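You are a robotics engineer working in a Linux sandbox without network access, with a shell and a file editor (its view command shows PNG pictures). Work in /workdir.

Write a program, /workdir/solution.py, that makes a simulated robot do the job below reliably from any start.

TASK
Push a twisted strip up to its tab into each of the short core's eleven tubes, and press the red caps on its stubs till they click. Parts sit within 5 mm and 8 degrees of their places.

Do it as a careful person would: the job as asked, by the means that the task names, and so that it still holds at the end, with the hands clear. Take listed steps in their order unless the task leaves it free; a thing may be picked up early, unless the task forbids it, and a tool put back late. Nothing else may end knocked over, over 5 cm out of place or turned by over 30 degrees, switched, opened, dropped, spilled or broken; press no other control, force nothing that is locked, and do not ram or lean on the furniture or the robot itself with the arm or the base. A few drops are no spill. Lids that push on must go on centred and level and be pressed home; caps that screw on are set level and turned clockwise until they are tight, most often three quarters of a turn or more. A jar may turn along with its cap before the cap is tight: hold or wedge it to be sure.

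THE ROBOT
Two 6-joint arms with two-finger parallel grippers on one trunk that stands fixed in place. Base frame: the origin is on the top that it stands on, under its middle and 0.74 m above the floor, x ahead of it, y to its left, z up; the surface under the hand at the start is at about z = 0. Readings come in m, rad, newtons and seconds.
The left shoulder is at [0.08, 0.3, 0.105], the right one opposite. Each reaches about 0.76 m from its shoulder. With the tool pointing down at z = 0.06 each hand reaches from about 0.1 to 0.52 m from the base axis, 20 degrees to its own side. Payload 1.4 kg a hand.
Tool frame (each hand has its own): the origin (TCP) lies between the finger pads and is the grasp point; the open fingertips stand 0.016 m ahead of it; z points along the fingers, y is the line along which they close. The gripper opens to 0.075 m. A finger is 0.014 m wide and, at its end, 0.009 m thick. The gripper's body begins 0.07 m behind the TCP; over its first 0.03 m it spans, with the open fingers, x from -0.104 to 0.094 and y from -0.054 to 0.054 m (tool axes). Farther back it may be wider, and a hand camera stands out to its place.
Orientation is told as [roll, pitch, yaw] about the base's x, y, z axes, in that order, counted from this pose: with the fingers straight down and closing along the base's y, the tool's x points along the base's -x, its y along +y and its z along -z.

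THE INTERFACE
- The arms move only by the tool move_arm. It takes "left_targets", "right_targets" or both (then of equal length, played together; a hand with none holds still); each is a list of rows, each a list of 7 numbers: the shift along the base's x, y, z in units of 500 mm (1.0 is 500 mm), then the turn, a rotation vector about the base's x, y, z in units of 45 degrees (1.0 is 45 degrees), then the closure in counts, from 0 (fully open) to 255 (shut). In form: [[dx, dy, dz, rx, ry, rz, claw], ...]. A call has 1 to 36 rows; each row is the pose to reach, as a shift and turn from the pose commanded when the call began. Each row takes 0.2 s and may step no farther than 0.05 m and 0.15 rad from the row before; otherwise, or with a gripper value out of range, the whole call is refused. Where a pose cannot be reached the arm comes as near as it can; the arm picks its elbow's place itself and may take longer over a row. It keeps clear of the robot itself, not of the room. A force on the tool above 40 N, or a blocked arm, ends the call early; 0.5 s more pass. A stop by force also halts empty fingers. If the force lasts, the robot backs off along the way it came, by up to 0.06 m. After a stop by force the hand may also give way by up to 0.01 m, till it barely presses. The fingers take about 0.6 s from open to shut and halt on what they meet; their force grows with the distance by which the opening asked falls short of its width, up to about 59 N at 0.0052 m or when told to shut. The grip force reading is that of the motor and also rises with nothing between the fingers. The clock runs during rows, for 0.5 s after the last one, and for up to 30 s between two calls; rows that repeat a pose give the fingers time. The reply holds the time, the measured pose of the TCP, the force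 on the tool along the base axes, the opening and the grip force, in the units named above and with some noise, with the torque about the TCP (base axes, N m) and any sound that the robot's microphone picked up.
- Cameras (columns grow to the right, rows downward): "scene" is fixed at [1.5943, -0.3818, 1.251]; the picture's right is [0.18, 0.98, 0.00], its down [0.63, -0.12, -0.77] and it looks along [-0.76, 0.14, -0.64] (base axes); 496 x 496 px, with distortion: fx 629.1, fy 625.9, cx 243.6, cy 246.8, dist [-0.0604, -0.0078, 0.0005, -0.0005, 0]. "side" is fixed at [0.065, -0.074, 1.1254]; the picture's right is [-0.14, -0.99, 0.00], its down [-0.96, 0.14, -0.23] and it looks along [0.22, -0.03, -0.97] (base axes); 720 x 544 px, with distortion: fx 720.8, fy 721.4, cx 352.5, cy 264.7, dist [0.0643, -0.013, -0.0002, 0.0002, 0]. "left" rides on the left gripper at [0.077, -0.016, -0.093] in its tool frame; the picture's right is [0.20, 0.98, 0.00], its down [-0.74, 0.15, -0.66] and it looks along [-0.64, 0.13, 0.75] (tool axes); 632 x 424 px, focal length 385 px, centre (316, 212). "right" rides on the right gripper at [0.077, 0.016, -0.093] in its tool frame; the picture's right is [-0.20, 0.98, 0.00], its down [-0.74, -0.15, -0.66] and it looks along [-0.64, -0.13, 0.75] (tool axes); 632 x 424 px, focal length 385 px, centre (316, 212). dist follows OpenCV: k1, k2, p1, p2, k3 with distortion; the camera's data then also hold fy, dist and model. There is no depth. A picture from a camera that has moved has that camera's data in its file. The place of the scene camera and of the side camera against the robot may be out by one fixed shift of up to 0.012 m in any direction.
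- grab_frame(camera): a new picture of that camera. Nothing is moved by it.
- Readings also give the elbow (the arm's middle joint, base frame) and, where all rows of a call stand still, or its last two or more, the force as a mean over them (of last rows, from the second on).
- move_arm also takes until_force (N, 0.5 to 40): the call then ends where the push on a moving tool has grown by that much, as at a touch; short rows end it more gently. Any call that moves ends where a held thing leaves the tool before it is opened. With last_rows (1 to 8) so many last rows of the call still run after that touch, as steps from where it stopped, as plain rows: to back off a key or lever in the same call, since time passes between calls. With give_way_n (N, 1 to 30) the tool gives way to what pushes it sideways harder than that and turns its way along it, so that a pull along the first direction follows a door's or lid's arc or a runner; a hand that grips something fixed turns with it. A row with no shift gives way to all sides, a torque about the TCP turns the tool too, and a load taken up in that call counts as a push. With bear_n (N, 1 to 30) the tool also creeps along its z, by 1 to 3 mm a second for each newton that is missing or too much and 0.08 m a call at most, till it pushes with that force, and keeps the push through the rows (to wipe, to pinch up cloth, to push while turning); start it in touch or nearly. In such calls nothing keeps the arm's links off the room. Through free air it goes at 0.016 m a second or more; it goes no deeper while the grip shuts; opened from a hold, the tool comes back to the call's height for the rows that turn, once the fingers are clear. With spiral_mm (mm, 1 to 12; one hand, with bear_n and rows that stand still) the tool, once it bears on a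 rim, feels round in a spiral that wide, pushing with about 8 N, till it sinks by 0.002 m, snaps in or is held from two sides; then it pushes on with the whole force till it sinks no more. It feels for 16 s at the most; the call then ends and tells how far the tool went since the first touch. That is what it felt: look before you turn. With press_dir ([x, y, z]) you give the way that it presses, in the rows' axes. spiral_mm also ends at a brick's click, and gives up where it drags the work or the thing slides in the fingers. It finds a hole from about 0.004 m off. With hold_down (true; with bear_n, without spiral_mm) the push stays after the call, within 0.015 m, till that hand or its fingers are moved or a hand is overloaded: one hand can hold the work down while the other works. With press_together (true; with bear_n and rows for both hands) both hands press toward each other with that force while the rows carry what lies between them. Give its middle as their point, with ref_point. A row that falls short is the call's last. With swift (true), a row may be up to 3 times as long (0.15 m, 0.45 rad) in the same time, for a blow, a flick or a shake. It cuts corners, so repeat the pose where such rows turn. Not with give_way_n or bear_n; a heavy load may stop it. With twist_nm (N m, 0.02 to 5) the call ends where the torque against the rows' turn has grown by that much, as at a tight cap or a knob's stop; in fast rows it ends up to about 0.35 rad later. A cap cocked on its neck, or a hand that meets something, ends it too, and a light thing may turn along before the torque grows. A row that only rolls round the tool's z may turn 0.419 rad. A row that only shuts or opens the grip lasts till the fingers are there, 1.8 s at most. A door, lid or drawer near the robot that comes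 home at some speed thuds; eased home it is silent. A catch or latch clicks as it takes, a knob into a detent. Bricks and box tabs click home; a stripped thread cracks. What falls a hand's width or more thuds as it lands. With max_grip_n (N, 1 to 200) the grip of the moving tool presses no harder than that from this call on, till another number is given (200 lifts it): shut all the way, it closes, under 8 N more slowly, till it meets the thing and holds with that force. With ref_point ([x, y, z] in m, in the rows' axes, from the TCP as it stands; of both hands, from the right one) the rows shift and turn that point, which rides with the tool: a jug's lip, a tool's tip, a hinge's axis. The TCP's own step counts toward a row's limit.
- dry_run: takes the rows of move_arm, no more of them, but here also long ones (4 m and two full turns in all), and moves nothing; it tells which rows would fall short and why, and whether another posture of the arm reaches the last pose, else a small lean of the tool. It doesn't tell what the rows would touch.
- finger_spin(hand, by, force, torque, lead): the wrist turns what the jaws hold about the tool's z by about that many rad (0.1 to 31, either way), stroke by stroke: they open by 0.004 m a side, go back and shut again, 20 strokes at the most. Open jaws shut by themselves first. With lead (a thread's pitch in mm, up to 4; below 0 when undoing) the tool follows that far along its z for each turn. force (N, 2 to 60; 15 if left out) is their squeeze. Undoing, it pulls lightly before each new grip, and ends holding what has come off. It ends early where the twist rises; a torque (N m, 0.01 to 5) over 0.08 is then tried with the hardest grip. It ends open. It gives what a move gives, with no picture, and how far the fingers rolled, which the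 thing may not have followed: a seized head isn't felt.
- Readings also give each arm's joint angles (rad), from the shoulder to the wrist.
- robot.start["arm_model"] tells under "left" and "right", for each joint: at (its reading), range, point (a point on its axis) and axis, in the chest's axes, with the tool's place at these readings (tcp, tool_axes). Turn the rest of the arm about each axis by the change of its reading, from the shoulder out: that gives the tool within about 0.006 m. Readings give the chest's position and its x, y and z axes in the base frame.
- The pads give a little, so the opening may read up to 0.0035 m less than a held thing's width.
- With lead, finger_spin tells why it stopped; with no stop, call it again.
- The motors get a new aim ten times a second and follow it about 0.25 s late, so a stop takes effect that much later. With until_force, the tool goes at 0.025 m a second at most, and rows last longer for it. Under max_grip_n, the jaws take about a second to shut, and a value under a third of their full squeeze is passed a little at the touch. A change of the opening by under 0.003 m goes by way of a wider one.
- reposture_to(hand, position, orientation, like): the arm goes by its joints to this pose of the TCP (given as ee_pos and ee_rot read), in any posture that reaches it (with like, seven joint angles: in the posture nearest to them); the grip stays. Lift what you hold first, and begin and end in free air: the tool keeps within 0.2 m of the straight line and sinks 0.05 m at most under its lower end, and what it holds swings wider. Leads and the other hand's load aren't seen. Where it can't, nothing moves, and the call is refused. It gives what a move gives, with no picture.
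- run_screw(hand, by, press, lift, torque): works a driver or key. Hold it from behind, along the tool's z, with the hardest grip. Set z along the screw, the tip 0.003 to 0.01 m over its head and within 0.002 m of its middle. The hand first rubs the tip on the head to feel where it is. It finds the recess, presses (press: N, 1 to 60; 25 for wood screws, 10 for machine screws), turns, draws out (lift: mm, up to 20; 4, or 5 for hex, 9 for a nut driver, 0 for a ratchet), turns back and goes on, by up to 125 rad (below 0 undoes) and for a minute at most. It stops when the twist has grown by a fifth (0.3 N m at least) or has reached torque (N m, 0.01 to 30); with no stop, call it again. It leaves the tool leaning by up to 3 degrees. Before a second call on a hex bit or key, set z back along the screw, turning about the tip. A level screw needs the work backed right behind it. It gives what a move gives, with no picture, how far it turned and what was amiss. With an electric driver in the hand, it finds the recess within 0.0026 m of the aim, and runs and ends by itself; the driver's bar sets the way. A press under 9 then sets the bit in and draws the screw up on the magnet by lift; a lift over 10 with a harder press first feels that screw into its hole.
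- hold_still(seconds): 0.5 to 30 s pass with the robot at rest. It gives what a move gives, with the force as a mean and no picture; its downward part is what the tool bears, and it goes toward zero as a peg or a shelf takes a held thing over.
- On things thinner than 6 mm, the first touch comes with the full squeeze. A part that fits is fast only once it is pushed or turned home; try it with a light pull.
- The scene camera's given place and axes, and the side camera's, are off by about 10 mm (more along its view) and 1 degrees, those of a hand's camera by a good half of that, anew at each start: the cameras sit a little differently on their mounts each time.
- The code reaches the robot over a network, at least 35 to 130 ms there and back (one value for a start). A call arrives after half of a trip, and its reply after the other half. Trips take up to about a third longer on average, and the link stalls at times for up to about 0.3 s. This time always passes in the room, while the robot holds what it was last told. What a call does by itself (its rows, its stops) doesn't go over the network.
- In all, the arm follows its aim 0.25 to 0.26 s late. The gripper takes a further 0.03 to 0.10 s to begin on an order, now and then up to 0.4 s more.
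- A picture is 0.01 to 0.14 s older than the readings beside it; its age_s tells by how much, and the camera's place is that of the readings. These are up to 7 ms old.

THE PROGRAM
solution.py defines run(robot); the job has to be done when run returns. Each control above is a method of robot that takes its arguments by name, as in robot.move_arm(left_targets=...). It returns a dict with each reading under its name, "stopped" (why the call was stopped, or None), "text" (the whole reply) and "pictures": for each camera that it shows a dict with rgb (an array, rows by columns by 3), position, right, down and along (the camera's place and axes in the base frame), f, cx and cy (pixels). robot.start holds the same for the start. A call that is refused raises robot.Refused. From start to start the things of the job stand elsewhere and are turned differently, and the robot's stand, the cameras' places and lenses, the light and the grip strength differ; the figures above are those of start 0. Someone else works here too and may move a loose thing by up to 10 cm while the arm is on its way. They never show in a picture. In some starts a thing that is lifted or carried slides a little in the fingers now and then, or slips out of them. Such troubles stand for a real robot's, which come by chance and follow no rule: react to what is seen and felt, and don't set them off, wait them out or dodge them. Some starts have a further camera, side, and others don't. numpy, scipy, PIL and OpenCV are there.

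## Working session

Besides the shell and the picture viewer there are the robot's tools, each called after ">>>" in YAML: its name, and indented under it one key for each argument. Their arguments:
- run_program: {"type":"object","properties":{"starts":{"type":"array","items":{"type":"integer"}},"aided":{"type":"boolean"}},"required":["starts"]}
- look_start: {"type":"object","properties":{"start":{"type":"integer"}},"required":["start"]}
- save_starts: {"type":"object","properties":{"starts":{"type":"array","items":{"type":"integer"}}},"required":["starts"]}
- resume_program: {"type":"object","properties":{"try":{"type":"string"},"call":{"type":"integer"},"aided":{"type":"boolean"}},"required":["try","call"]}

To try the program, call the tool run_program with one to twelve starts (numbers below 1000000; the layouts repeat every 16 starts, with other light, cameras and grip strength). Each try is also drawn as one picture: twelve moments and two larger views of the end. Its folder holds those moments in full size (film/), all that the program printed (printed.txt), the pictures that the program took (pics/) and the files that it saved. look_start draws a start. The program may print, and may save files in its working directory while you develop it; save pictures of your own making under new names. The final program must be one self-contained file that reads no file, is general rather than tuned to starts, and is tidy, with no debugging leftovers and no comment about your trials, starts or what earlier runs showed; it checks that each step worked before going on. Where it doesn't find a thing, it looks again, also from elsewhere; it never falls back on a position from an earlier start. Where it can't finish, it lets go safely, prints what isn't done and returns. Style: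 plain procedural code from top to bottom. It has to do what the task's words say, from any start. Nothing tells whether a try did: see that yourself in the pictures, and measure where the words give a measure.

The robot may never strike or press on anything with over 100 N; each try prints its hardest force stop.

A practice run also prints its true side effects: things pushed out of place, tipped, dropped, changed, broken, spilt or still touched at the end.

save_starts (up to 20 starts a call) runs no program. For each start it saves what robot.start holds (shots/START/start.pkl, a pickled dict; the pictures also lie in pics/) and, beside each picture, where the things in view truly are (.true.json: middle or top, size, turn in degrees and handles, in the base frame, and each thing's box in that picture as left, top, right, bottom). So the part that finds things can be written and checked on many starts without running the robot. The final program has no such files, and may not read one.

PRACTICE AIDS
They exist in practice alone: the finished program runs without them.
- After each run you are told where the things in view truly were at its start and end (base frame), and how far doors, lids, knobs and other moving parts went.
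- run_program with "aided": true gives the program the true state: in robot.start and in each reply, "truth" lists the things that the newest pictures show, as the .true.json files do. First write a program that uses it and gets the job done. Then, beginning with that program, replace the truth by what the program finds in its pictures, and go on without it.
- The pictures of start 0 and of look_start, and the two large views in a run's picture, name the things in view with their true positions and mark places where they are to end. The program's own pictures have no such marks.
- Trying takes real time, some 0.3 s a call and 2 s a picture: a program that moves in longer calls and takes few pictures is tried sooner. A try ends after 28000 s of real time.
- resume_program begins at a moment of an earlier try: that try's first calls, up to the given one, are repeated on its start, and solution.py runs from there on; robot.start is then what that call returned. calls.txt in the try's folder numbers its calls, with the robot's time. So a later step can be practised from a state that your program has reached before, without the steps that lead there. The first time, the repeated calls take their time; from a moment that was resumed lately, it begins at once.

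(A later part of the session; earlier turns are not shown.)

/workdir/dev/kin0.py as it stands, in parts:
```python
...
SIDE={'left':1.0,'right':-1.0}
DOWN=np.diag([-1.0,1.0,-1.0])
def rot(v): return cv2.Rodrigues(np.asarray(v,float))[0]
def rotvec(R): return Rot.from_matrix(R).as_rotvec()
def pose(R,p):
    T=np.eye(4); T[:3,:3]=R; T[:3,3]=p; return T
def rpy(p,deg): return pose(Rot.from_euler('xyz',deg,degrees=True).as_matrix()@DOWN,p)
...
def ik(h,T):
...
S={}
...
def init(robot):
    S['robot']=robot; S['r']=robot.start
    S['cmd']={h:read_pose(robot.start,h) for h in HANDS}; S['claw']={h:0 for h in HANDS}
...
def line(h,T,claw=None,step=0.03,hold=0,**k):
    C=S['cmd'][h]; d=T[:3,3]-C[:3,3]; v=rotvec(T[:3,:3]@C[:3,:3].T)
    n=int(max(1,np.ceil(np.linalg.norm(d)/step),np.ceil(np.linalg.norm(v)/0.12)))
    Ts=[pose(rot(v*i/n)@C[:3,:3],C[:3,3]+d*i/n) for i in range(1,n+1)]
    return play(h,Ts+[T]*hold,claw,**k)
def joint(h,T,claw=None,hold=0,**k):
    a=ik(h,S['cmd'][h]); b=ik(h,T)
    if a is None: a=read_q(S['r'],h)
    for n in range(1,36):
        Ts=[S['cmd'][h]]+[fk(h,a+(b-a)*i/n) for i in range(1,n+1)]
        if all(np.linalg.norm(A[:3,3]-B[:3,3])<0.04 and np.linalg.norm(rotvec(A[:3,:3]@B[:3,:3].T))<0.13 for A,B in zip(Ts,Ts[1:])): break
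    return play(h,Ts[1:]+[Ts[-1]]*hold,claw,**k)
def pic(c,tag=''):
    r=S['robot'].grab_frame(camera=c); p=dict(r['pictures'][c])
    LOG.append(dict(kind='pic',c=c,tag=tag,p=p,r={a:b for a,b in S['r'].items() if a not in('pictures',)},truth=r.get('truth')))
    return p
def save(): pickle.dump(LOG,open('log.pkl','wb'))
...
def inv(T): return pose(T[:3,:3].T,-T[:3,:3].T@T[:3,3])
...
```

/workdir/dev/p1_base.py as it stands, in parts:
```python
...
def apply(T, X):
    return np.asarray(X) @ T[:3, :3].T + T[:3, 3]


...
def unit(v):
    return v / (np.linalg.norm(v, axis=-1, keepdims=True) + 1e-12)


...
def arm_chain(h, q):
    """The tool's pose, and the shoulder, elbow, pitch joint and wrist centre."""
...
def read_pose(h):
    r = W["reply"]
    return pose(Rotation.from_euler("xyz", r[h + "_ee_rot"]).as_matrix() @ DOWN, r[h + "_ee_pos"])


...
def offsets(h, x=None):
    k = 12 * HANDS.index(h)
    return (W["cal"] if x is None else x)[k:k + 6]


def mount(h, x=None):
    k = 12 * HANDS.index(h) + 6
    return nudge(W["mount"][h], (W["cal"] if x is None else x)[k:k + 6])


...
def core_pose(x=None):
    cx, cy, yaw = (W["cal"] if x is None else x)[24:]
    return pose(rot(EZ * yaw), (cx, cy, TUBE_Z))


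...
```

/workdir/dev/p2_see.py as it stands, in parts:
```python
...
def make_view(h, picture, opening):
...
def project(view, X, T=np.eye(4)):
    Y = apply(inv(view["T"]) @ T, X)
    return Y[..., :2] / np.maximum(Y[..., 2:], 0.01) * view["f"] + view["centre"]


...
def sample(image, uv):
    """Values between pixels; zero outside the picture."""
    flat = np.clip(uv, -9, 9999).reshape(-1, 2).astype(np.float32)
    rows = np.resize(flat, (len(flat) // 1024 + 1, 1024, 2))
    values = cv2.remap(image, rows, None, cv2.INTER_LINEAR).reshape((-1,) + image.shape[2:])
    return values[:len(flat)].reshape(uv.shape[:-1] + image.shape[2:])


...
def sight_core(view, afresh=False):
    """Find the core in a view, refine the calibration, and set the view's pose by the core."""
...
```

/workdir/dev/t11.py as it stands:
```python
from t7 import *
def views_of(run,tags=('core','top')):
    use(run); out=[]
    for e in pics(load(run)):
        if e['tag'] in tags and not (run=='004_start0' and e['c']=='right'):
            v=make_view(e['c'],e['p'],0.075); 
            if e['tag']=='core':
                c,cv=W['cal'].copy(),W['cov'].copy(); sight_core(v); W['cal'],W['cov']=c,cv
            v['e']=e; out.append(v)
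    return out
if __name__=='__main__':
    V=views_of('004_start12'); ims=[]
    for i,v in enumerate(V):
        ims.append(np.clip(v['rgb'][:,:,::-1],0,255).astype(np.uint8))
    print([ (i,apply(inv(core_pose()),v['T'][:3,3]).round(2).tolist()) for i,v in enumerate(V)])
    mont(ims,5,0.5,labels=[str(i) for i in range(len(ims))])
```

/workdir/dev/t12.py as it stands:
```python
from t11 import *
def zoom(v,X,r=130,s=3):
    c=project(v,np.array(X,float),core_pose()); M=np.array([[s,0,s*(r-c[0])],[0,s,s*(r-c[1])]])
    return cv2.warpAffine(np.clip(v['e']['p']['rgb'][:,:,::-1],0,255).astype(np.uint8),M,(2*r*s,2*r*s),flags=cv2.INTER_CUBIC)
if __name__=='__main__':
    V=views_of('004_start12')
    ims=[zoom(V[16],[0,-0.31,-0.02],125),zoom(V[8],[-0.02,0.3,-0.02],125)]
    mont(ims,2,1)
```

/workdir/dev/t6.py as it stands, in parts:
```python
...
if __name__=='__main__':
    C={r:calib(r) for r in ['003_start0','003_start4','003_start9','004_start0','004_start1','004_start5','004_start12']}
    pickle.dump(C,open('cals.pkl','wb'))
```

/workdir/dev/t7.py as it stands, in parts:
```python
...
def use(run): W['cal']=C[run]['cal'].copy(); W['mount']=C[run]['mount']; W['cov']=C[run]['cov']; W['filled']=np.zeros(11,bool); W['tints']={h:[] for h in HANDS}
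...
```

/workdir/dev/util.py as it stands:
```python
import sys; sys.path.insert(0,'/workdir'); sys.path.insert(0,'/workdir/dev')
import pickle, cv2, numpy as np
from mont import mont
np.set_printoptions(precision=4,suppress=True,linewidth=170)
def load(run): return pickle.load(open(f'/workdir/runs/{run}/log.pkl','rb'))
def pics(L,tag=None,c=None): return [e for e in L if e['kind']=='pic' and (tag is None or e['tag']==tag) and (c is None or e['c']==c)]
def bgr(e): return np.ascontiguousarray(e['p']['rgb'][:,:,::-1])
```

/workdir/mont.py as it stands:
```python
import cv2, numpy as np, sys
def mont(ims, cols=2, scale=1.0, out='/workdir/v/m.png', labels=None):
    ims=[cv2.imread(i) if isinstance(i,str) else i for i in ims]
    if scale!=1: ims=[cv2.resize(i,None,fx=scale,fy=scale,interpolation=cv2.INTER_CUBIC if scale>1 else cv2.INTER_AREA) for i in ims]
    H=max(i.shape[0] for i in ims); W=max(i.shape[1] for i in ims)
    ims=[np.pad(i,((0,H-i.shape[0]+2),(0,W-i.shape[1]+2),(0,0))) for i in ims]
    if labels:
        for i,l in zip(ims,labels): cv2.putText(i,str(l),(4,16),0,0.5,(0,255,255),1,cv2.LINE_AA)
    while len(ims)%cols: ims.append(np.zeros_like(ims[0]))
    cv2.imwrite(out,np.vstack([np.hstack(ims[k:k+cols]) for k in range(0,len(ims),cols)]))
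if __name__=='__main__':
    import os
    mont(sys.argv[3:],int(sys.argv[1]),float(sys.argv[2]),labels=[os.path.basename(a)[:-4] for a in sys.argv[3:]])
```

View /workdir/v/m.png

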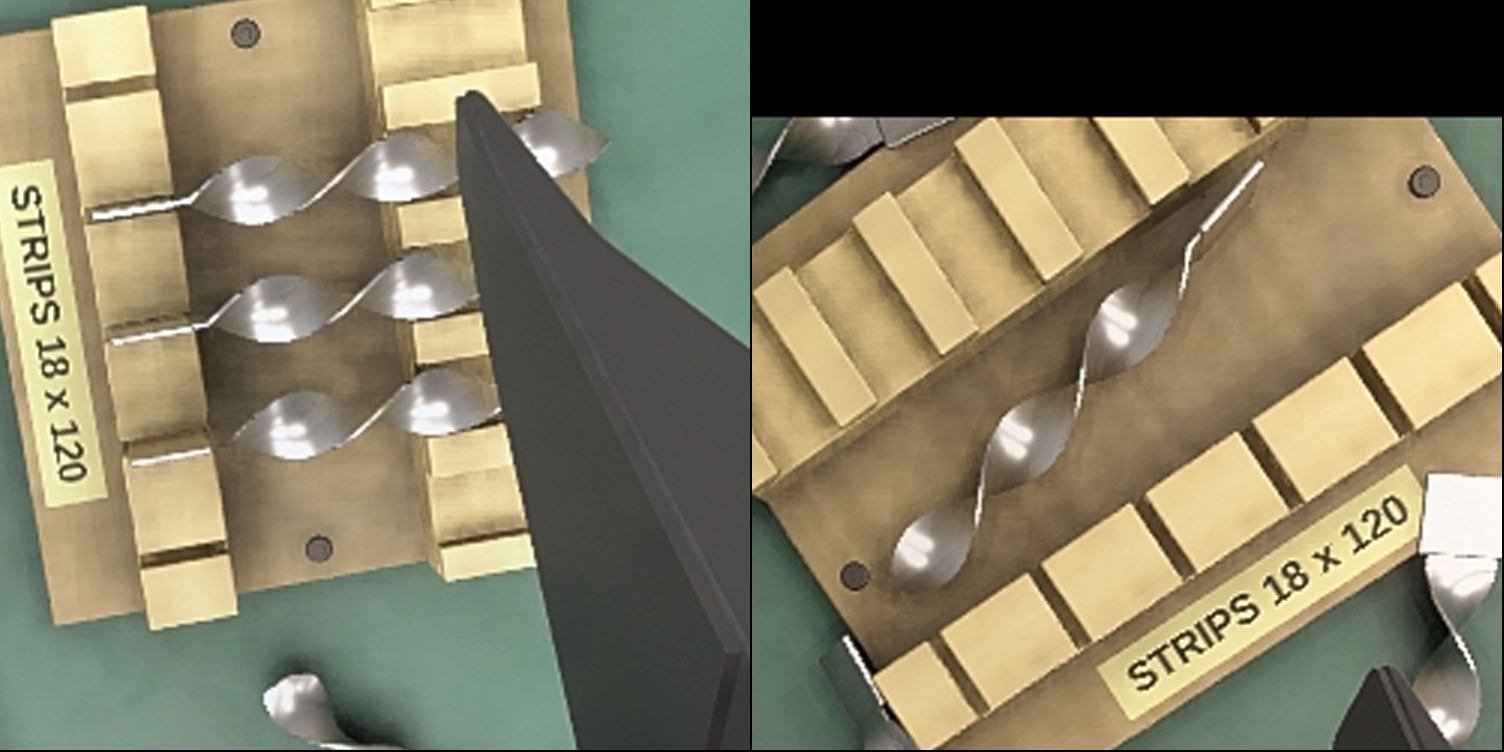

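```bash
cd /workdir/dev; cat > t13.py <<'E'
from t12 import *
def orth(v,z,x0,x1,y0,y1,s=0.0005,grid=True):
    a,b=np.meshgrid(np.arange(y1,y0,-s),np.arange(x1,x0,-s)); uv=project(v,np.stack([b,a,0*a+z-TUBE_Z],-1),core_pose())
    im=sample(v['rgb'],uv)[:,:,::-1]; ok=sample(v['free'],uv)>0.99
    if not grid: return im,ok
    im=np.clip(im,0,255).astype(np.uint8).copy()
    for y in np.arange(np.ceil(y0*50),y1*50)/50: k=int(round((y1-y)/s)); cv2.line(im,(k,0),(k,999),(255,120,0),1); cv2.putText(im,str(int(round(y*1000))),(k+1,10),0,0.35,(255,0,0))
    for x in np.arange(np.ceil(x0*50),x1*50)/50: k=int(round((x1-x)/s)); cv2.line(im,(0,k),(999,k),(255,120,0),1); cv2.putText(im,str(int(round(x*1000))),(0,k-1),0,0.35,(255,0,0))
    return im
def sweep(V,box,zs):
    out=[]
    for z in zs:
        O=[orth(v,z,*box,grid=False) for v in V]; F=[]
        for im,ok in O:
            g=im.mean(2); g=g-cv2.GaussianBlur(g,(0,0),6); F.append((g,ok))
        c=[]
        for (a,oa),(b,ob) in itertools.combinations(F,2):
            m=oa&ob
            if m.mean()>0.4: c.append(np.corrcoef(a[m],b[m])[0,1])
        out.append(np.mean(c) if c else 0)
    return zs[np.argmax(out)],np.max(out).round(2),len(c)
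if __name__=='__main__':
    for run in ['004_start12','004_start1','004_start5']:
        V=views_of(run); zs=np.arange(-0.005,0.11,0.001)
        for name,box in dict(labelL=(-0.092,-0.078,0.26,0.35),frontL=(-0.068,-0.052,0.21,0.40),rearL=(0.02,0.05,0.21,0.40),frontR=(-0.068,-0.052,-0.39,-0.23),rearR=(0.02,0.05,-0.39,-0.23)).items():
            print(run,name,sweep(V,box,zs))
    V=views_of('004_start12')
    mont([orth(V[8],0.028,-0.11,0.11,0.16,0.44),orth(V[7],0.028,-0.11,0.11,0.16,0.44),orth(V[16],0.028,-0.11,0.11,-0.44,-0.16),orth(V[7],0.004,-0.11,0.11,0.16,0.44)],2,1.3)
E
python t13.py
```

```text
004_start12 labelL (np.float64(0.009999999999999998), np.float64(0.63), 6)
004_start12 frontL (np.float64(0.026), np.float64(0.6), 6)
004_start12 rearL (np.float64(0.028), np.float64(0.49), 0)
004_start12 frontR (np.float64(0.022), np.float64(0.49), 1)
004_start12 rearR (np.float64(0.052000000000000005), np.float64(0.53), 0)
004_start1 labelL (np.float64(0.002), np.float64(0.13), 0)
004_start1 frontL (np.float64(0.018), np.float64(0.87), 1)
004_start1 rearL (np.float64(0.058), np.float64(0.19), 3)
004_start1 frontR (np.float64(0.024999999999999998), np.float64(0.22), 3)
004_start1 rearR (np.float64(0.026), np.float64(0.49), 0)
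004_start5 labelL (np.float64(0.009000000000000001), np.float64(0.73), 0)
004_start5 frontL (np.float64(0.063), np.float64(0.85), 0)
004_start5 rearL (np.float64(0.026), np.float64(0.4), 3)
004_start5 frontR (np.float64(0.026), np.float64(0.58), 2)
004_start5 rearR (np.float64(0.027), np.float64(0.42), 1)
```

View /workdir/v/m.png

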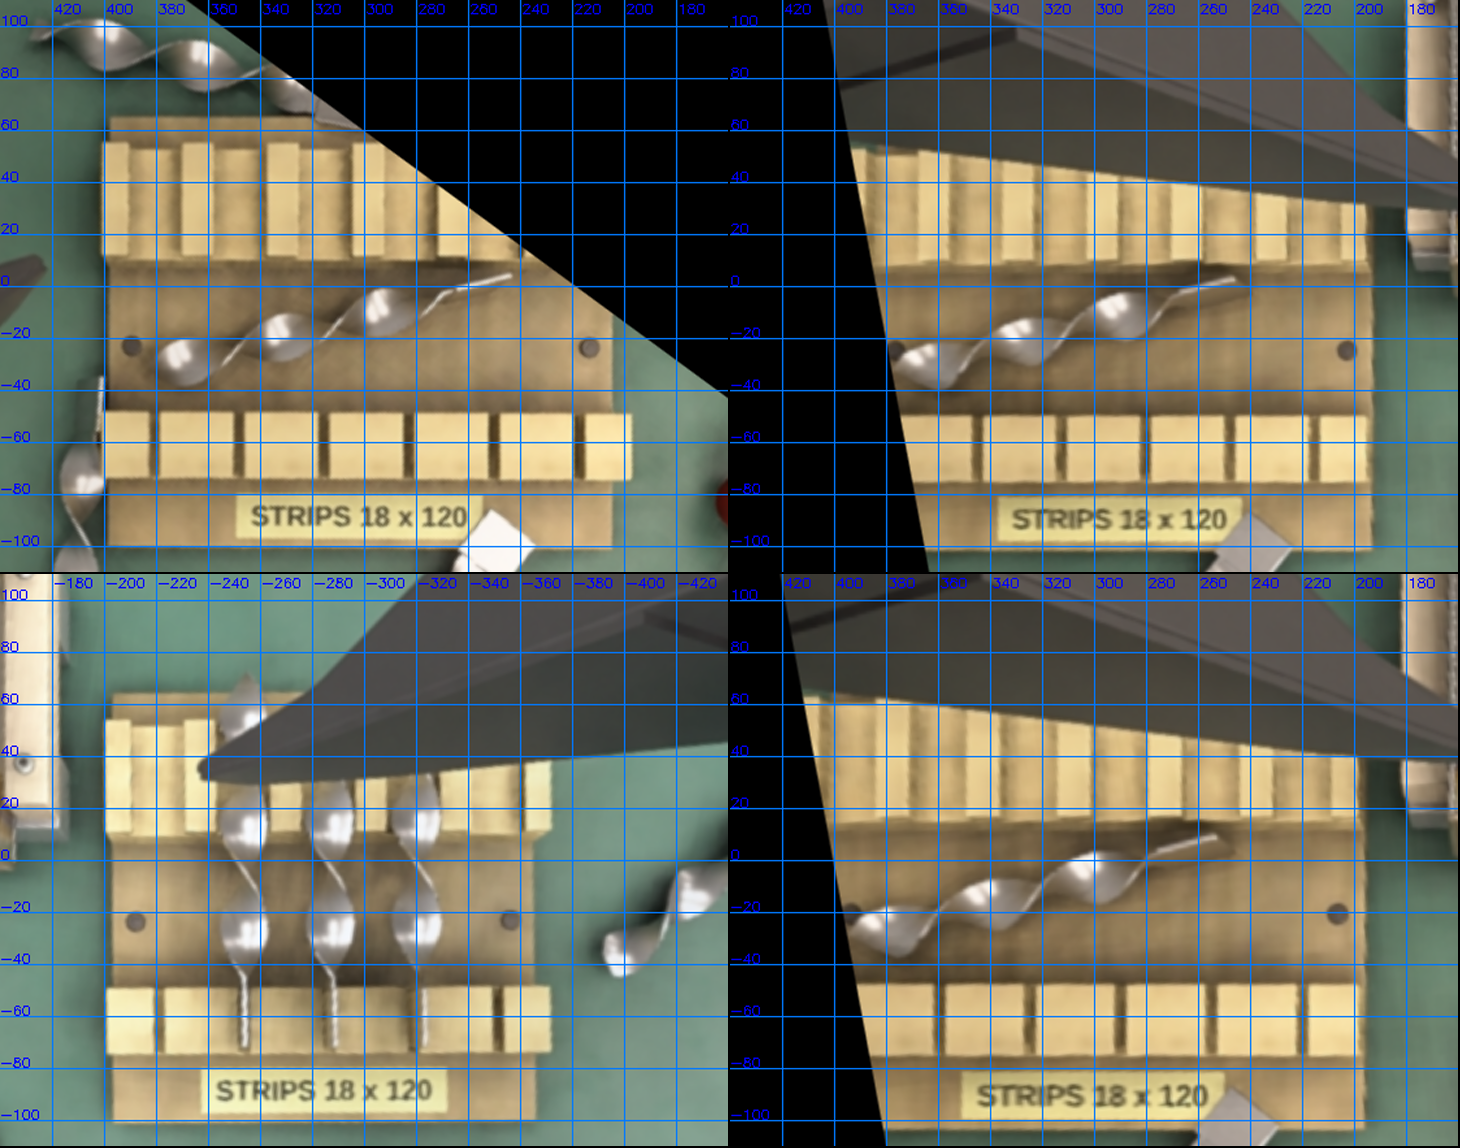

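```bash
cd /workdir/dev; cat > t14.py <<'E'
from t13 import *
rows=[]
for run in ['003_start0','003_start4','003_start9','004_start0','004_start1','004_start5','004_start12']:
    prev={}
    for e in load(run):
        if e['kind']!='move' or e['r']['stopped'] or 'reach' in e['r']['text']: continue
        h=e['h']; W['reply']=e['r']; q=ik(h,read_pose(h)); c=ik(h,e['Ts'][-1]); c0=ik(h,e['Ts'][0])
        if c is None or c0 is None or abs(c-c0).max()<0.05: continue
        T,J=arm_chain(h,q); out=np.hypot(*(np.r_[J,[T[:3,3]]][:,:2]-[0.06,0.3*SIDE[h]]).T)
        rows.append((run,h,q-c,c-c0,out,T))
for j in range(6):
    y=np.array([r[2][j] for r in rows])*1000; d=np.array([r[3][j] for r in rows]); m=abs(d)>0.03
    o=np.array([r[4] for r in rows]); g=(o[:,3]+o[:,4])/2-o[:,{1:0,2:1,3:2}.get(j,3)]
    A=np.c_[np.sign(d),np.ones(len(d)),g,g*np.sign(d),d][m]; x=np.linalg.lstsq(A,y[m],rcond=None)[0]
    print(j,'sd',y[m].std().round(1),'coef',x.round(1),'res',(y[m]-A@x).std().round(1),'pct',np.percentile(y[m],[2,25,50,75,98]).round(1))
for run in ['004_start12','004_start1','004_start5']:
    V=views_of(run,('core',)); zs=np.arange(0.07,0.11,0.0005)
    print(sweep(V,(0.048,0.072,0.125,0.149),zs),sweep(V,(0.048,0.072,-0.149,-0.125),zs))
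V=views_of('004_start12')
mont([zoom(V[i],[0.06,s*0.137,0.035],36,6) for i,s in [(3,1),(4,1),(7,1),(12,-1),(13,-1),(6,-1)]],3,1)
E
python t14.py
```

```text
0 sd 4.6 coef [ -1.   -0.4   1.4 -32.3   2.3] res 4.4 pct [-10.3  -2.4  -0.1   1.6   9.9]
1 sd 5.0 coef [-1.3 -4.7 15.2 -0.1 -3.1] res 4.6 pct [-11.5  -2.9  -0.3   2.8   9.3]
2 sd 6.1 coef [ 0.2  0.8 -2.1 -0.  -3.7] res 6.0 pct [-12.4  -3.6  -0.    3.4  15.2]
3 sd 6.1 coef [ -1.   -0.3  10.4 -15.6  -0.8] res 5.8 pct [-12.4  -2.8   0.5   3.4  17.8]
4 sd 5.0 coef [-3.5 -0.4 -3.7 -0.7  0.7] res 3.9 pct [-11.7  -3.2  -0.3   2.9   7.6]
5 sd 9.2 coef [ -2.9   1.6  23.4 -23.4  -0.5] res 8.4 pct [-9.4 -3.7  0.6  5.2 23.7]
(np.float64(0.08250000000000002), np.float64(0.37), 28) (np.float64(0.08600000000000002), np.float64(0.6), 28)
(np.float64(0.07100000000000001), np.float64(0.33), 35) (np.float64(0.08600000000000002), np.float64(0.55), 21)
(np.float64(0.08350000000000002), np.float64(0.59), 21) (np.float64(0.08550000000000002), np.float64(0.45), 21)
```

View /workdir/v/m.png

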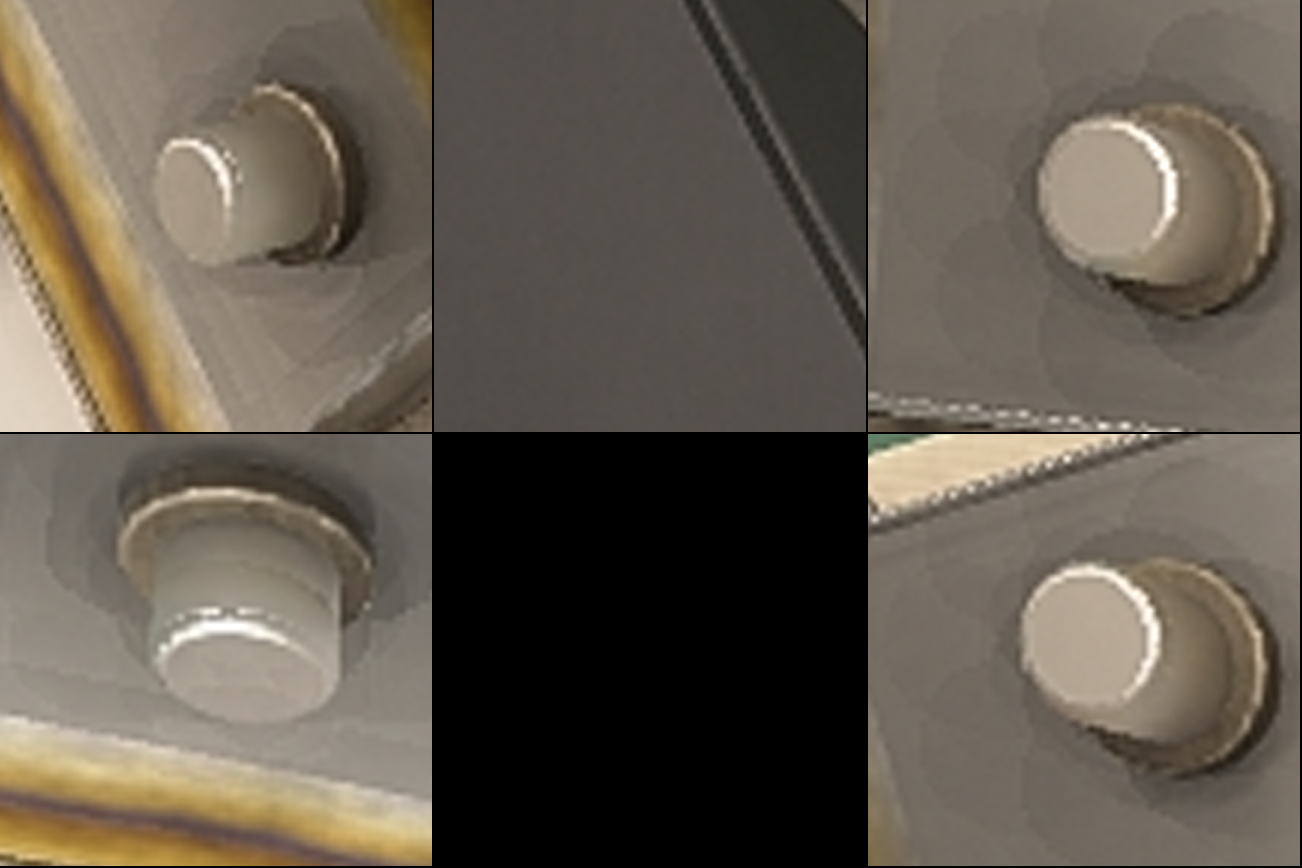

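```bash
cd /workdir/dev; cat > t15.py <<'E'
from t13 import *
from scipy.optimize import minimize
a=np.arange(48)*2*np.pi/48; ring=np.c_[np.cos(a),np.sin(a),0*a]
def score(V,p,mode):
    s=[]
    for v in V:
        c=np.array([p[0],p[1],p[2]-TUBE_Z]); X=c+p[3]*ring; eye=unit((apply(inv(core_pose()),v['T'][:3,3])-c)*(1,1,0))
        f=ring@eye; m={'far':f<0.1,'near':f>0.3,'collar':f>-0.1}[mode]
        uv=project(v,X[m],core_pose())
        if sample(v['free'],uv).min()<0.99: continue
        s.append(sample(v['gm'] if mode=='far' else v['ridge'],uv).mean())
    return np.mean(s) if s else 0
for run in ['003_start0','003_start4','003_start9','004_start12']:
    V=views_of(run,('core',))
    for v in V:
        g=v['grey']; v['gm']=np.sqrt(np.hypot(cv2.Sobel(g,cv2.CV_32F,1,0),cv2.Sobel(g,cv2.CV_32F,0,1))); v['ridge']=g-cv2.GaussianBlur(g,(0,0),2)
    for s in (1,-1):
        out=[]
        for mode,z,r in (('near',0.088,0.008),('collar',0.0695,0.0125)):
            best=min((minimize(lambda p:-score(V,p/1000,mode),np.array([0.06+dx,s*0.136+dy,z+dz,r])*1000,method='Nelder-Mead',options=dict(initial_simplex=np.array([0.06+dx,s*0.136+dy,z+dz,r])*1000+np.r_[np.zeros((1,4)),np.eye(4)],xatol=0.03,fatol=0.01)) for dx,dy,dz in [(0,0,0),(-0.002,0,0),(0,0,-0.002),(0,0.002,0),(0,-0.002,0)]),key=lambda r:r.fun)
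            out.append((mode,best.x.round(1).tolist(),round(float(best.fun),1)))
        print(run,s,out)
E
time python t15.py
```

```text
003_start0 1 [('near', [50.3, 130.9, 85.1, -0.1], -29.9), ('collar', [55.8, 135.3, 71.3, 12.5], -8.4)]
003_start0 -1 [('near', [50.8, -139.7, 85.5, -0.0], -29.3), ('collar', [56.7, -134.7, 70.8, 12.5], -6.9)]
003_start4 1 [('near', [50.2, 131.6, 85.0, -0.1], -30.7), ('collar', [46.0, 129.5, 70.3, 0.0], -17.7)]
003_start4 -1 [('near', [50.7, -139.4, 85.2, 0.1], -33.9), ('collar', [56.4, -135.1, 71.1, 12.5], -9.1)]
003_start9 1 [('near', [61.4, 149.1, 79.4, -0.3], -18.6), ('collar', [56.1, 135.6, 71.6, 13.0], -5.1)]
003_start9 -1 [('near', [49.9, -137.7, 85.2, 0.0], -33.1), ('collar', [56.4, -135.0, 71.1, 12.6], -9.5)]
004_start12 1 [('near', [58.8, 149.6, 83.0, -0.0], -14.5), ('collar', [56.5, 135.5, 71.0, 12.8], -11.2)]
004_start12 -1 [('near', [62.5, -133.7, 85.7, -0.0], -20.0), ('collar', [56.7, -135.0, 70.9, 12.5], -9.7)]
real	1m37.893s
user	1m36.753s
sys	0m1.256s
```

```bash
cd /workdir/dev; cat > m3.py <<'E'
def run(robot):
    init(robot); h='right'
    np.set_printoptions(precision=1,suppress=True,linewidth=150)
    def err(T):
        M=read_pose(S['r'],h); return np.r_[(M[:3,3]-T[:3,3])*1000,rotvec(M[:3,:3]@T[:3,:3].T)*1000]
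    def still(t=0.5): S['r']=robot.hold_still(seconds=t)
    for p,o in [([0.25,-0.14,0.06],[0,-15,0]),([0.33,-0.02,0.08],[0,-15,0]),([0.2,-0.35,0.07],[10,-15,70])]:
        T=rpy(p,o); joint(h,T,255); print('go',err(T))
        for k in range(2): still(); print('  still',err(T))
        for k in range(4):
            e=err(T)/1000; C=S['cmd'][h]; line(h,pose(rot(-e[3:])@C[:3,:3],C[:3,3]-e[:3])); print('  fix',err(T))
        for k in range(4):
            d=np.array([0.02,0,0]); T=pose(T[:3,:3],T[:3,3]+d); C=S['cmd'][h]; line(h,pose(C[:3,:3],C[:3,3]+d),step=0.005); print('  fwd',err(T),S['r'][h+'_wrist_force'])
    for z in (0.074,0.06,0.045):
        joint(h,rpy([0.29,-0.15,0.09],[0,0,0])); line(h,rpy([0.29,-0.15,z],[0,0,0]),hold=1)
        r=line(h,rpy([0.385,-0.15,z],[0,0,0]),step=0.005,until_force=6); print('face',z,r[h+'_ee_pos'],r[h+'_wrist_force'],r['time_s']); pic(h,'face')
        line(h,rpy([0.29,-0.15,z],[0,0,0]))
    line(h,rpy([0.27,-0.15,0.04],[0,0,0]),hold=1)
    r=line(h,rpy([0.27,-0.15,-0.01],[0,0,0]),step=0.003,until_force=6); print('table',r[h+'_ee_pos'],r[h+'_wrist_force'],r['text']); pic(h,'table')
    line(h,rpy([0.27,-0.15,0.08],[0,0,0]))
    save()
E
cat kin0.py m3.py > ../solution.py
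```

```text
(no output)
```

>>> run_program:
  starts: [0]
  aided: true

```text
start 0: the program ran to its end; ended at 69 s after 52 calls; force stops 0; side effects: none; picture: runs/005_start0/film.png
truly, at the start (base frame, m): tabbed strip middle [0.434, 0.103, 0.024], turned 20.0 degrees; tabbed strip middle [0.198, 0.213, 0.009], turned 90.0 degrees; tabbed strip middle [0.321, 0.34, 0.009], turned 169.0 degrees; tabbed strip middle [0.306, -0.035, 0.009], turned -60.0 degrees; tabbed strip middle [0.158, 0.006, 0.009], turned 35.0 degrees; tabbed strip middle [0.264, 0.254, 0.017], turned 81.0 degrees; tabbed strip middle [0.381, -0.324, 0.03], turned 10.0 degrees; tabbed strip middle [0.349, -0.541, 0.01], turned -138.0 degrees; tabbed strip middle [0.359, -0.39, 0.03], turned 0.0 degrees; tabbed strip middle [0.359, -0.423, 0.03], turned 0.0 degrees; tabbed strip middle [0.212, -0.332, 0.01], turned 53.0 degrees; red dust cap middle [0.166, -0.22, 0.01], turned 118.0 degrees; red dust cap middle [0.166, -0.064, 0.01], turned 99.0 degrees; leaflet middle [0.633, -0.108, 0.133], turned -90.0 degrees
truly, at the end (base frame, m): tabbed strip middle [0.434, 0.103, 0.024], turned 20.0 degrees; tabbed strip middle [0.198, 0.213, 0.009], turned 90.0 degrees; tabbed strip middle [0.321, 0.34, 0.009], turned 169.0 degrees; tabbed strip middle [0.306, -0.035, 0.009], turned -60.0 degrees; tabbed strip middle [0.158, 0.006, 0.009], turned 35.0 degrees; tabbed strip middle [0.264, 0.254, 0.017], turned 81.0 degrees; tabbed strip middle [0.381, -0.324, 0.03], turned 10.0 degrees; tabbed strip middle [0.349, -0.541, 0.01], turned -138.0 degrees; tabbed strip middle [0.359, -0.39, 0.03], turned 0.0 degrees; tabbed strip middle [0.359, -0.423, 0.03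], turned 0.0 degrees; tabbed strip middle [0.212, -0.332, 0.01], turned 53.0 degrees; red dust cap middle [0.166, -0.22, 0.01], turned 118.0 degrees; red dust cap middle [0.166, -0.064, 0.01], turned 99.0 degrees; leaflet middle [0.633, -0.108, 0.133], turned -90.0 degrees

  fwd [-13.5  -2.2   2.1   1.7  48.8  10.5] [-5.8, 0.1, 2.3]
  fwd [-28.1  -3.1   2.8   5.7 107.9  22.4] [-9.7, -0.4, 4.3]
  fwd [-28.9  -5.6   3.7  -6.  111.7  18. ] [-5.6, -1.4, 6.0]
go [ 0.1 -0.4 -0.9 -5.7 -1.6 -0.6]
  still [-0.3 -0.8 -1.1 -5.   0.2 -0.1]
  still [-0.3 -0.8 -1.1 -5.   0.2 -0.1]
  fix [ 0.1  0.2 -0.1  0.3  0.4  0.4]
  fix [ 0.1  0.1 -0.1  0.3  0.4  0.4]
  fix [0.1 0.1 0.  0.3 0.4 0.4]
  fix [0.2 0.1 0.  0.3 0.4 0.4]
  fwd [ 0.  -0.3  1.4  0.7  1.3  3.6] [0.7, -0.2, 0.4]
  fwd [-1.1  0.5  1.1  0.7  1.3  3.6] [-0.6, -0.2, -0.2]
  fwd [-1.   0.   1.2  0.7  1.3  3.6] [0.3, 0.4, -0.5]
  fwd [ 0.3 -0.1  0.7  0.3  0.4  3.4] [-1.1, -0.4, 0.2]
  STOP stopped in row 17 (right hand): the force on the tool changed by as much as was asked; the commanded pose now lies on the row's line, as far along as the tool got []
face 0.074 [0.3521, -0.1486, 0.0751] [0.9, 0.3, 0.7] 51.3
  STOP stopped in row 12 (right hand): the force on the tool changed by as much as was asked; the commanded pose now lies on the row's line, as far along as the tool got []
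face 0.06 [0.3264, -0.1505, 0.0615] [0.1, 0.8, 0.8] 57.6
  STOP stopped in row 8 (right hand): the force on the tool changed by as much as was asked; the commanded pose now lies on the row's line, as far along as the tool got []
face 0.045 [0.307, -0.151, 0.0467] [0.5, 0.6, -0.8] 63.1
  STOP stopped in row 10 (right hand): the force on the tool changed by as much as was asked; the commanded pose now lies on the row's line, as far along as the tool got []
table [0.271, -0.1498, 0.017] [0.4, -1.0, 0.4] time_s: 67.8
left_ee_pos: [0.3973, 0.2979, 0.1318]
left_ee_rot: [-0.005, 0.002, 0.004]
left_wrist_force: [0.0, 0.3, -0.4]
left_moment: [0.0, -0.04, -0.01]
left_opening: 0.0751
left_grip_force: 0.1
left_joint angles: [0.003, 0.435, 0.0, 1.269, 1.442, 1.566, 0.005]
left_elbow: [0.1928, 0.3007, 0.3429]
right_ee_pos: [0.271, -0.1498, 0.017]
right_ee_rot: [0.0, -0.009, 0.0]
right_wrist_force: [0.4, -1.0, 0.4]
right_moment: [0.01, -0.01, -0.01]
right_opening: 0.0
right_grip_force: 42.7
right_joint angles: [0.536, 0.175, 0.0, 2.075, 0.885, 1.576, 0.536]
right_elbow: [0.1148, -0.2657, 0.3658]
right joints allow a turn about the tool's z of: [1.571, -2.793]
chest position: [-0.0002, -0.0001, 0.105]
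chest axes: [[1.0, 0.0, 0.0], [0.0, 1.0, 0.0], [0.0, 0.0, 1.0]]
stopped in row 10 (right hand): the force on the tool changed by as much as was asked; the commanded pose now lies on the row's line, as far along as the tool got
```

```bash
cd /workdir; head -26 runs/005_start0/printed.txt | cut -c1-150; cd dev; python - <<'E'
from util import *
L=load('005_start0')
for e in L:
    if e['kind']=='move' and (e['r']['stopped'] or 'reach' in e['r']['text']): print(e['r']['text'].split('\n')[-1], e['Ts'][-1][:3,3])
mont([bgr(e) for e in pics(L)],4,0.6)
E
```

```text
go [-1.4 -0.6  0.7  1.9  6.8  5.5]
  still [-1.5 -0.7  0.7  1.9  6.8  5.5]
  still [-1.5 -0.7  0.6  1.9  6.8  5.5]
  fix [ 0.2 -0.6  0.7 -1.9 -2.2 -3.5]
  fix [ 0.7  1.4 -0.5  1.9 -1.2 -2.5]
  fix [ 0.2  0.5 -0.5 -0.  -1.2 -3. ]
  fix [-0.3  0.5  0.   0.  -2.2  2. ]
  fwd [ 0.5 -0.6 -0.7 -2.9 -3.2  2.2] [-1.9, -1.1, 0.0]
  fwd [ 0.1 -1.4 -0.1 -1.9 -2.2  1.5] [-1.1, 0.0, -0.4]
  fwd [-0.2 -1.6  0.   0.  -5.2  2. ] [-1.3, 0.1, -0.6]
  fwd [-2.  -1.4  0.1 -2.9  3.8  4.2] [-3.7, -0.7, -0.1]
go [ 0.9  1.9  1.4  3.9 -0.2  8. ]
  still [ 1.2  2.1  1.5  4.8 -0.2  3.3]
  still [ 1.3  2.1  1.6  4.8 -0.2  3.3]
  fix [-0.5  0.  -1.1 -2.9  3.8 -0.8]
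  fix [ 0.  -0.7 -0.7 -2.9  4.8 -2.8]
  fix [ 0.2 -0.5 -0.4  3.9 -1.2 -2. ]
  fix [-0.6 -0.2 -0.2  3.9 -1.2 -1. ]
  fwd [-1.  -0.2  1.1 -1.9 -7.2  1.5] [-1.1, -0.8, -0.9]
  fwd [-13.5  -2.2   2.1   1.7  48.8  10.5] [-5.8, 0.1, 2.3]
  fwd [-28.1  -3.1   2.8   5.7 107.9  22.4] [-9.7, -0.4, 4.3]
  fwd [-28.9  -5.6   3.7  -6.  111.7  18. ] [-5.6, -1.4, 6.0]
go [ 0.1 -0.4 -0.9 -5.7 -1.6 -0.6]
  still [-0.3 -0.8 -1.1 -5.   0.2 -0.1]
  still [-0.3 -0.8 -1.1 -5.   0.2 -0.1]
  fix [ 0.1  0.2 -0.1  0.3  0.4  0.4]
stopped in row 17 (right hand): the force on the tool changed by as much as was asked; the commanded pose now lies on the row's line, as far along as the tool got [ 0.385 -0.15   0.074]
stopped in row 12 (right hand): the force on the tool changed by as much as was asked; the commanded pose now lies on the row's line, as far along as the tool got [ 0.385 -0.15   0.06 ]
stopped in row 8 (right hand): the force on the tool changed by as much as was asked; the commanded pose now lies on the row's line, as far along as the tool got [ 0.385 -0.15   0.045]
stopped in row 10 (right hand): the force on the tool changed by as much as was asked; the commanded pose now lies on the row's line, as far along as the tool got [ 0.27 -0.15 -0.01]
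```

View /workdir/v/m.png

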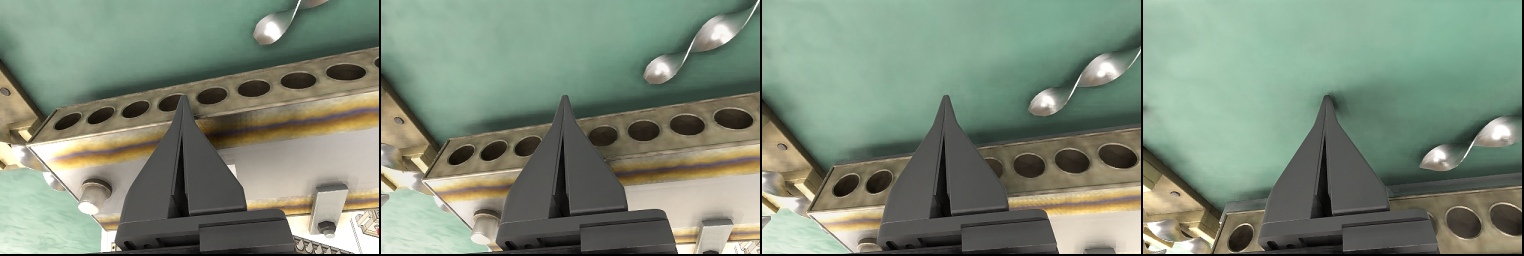

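```bash
cd /workdir/dev; python - <<'E'
from t7 import *
use('003_start0')
L=load('005_start0')
for e in pics(L):
    v=make_view('right',e['p'],0); T0=inv(core_pose())@v['T']@inv(mount('right'))
    c,cv=W['cal'].copy(),W['cov'].copy(); ok=sight_core(v); T=inv(core_pose())@v['T']@inv(mount('right')); W['cal'],W['cov']=c,cv
    print(e['tag'],ok,'kin',(T0[:3,3]+(0,0,TUBE_Z))*1000,'seen',(T[:3,3]+(0,0,TUBE_Z))*1000,rotvec(T[:3,:3]@DOWN)*57.3,'top edge in tool',apply(inv(T),[0,T[1,3],0.0215])*1000)
print(core_pose()[:3,3],offsets('right')*57.3)
E
```

```text
face True kin [ -6.649  -43.8664  75.1367] seen [ -6.3081 -43.1574  74.7154] [-1.574   2.4292 -1.5635] top edge in tool [-6.6452  0.3987  7.9352]
face True kin [-31.9748 -45.8495  61.5452] seen [-31.9808 -45.3246  61.3169] [-2.0718  2.2612 -1.1224] top edge in tool [-31.7471   0.414   -6.4483]
face True kin [-51.3675 -45.9324  47.0597] seen [-51.6586 -45.641   46.856 ] [-1.5791  2.1282 -0.5327] top edge in tool [-50.894   -0.0909 -21.5476]
table False kin [-87.1575 -44.9658  17.4482] seen [-87.1575 -44.9658  17.4482] [-1.8321 -0.9453 -1.4152] top edge in tool [-87.9474   0.6171 -47.617 ]
[ 0.3624 -0.1094  0.045 ] [-0.2811  0.5206 -0.7744  0.8122  1.7125  1.7361]
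```

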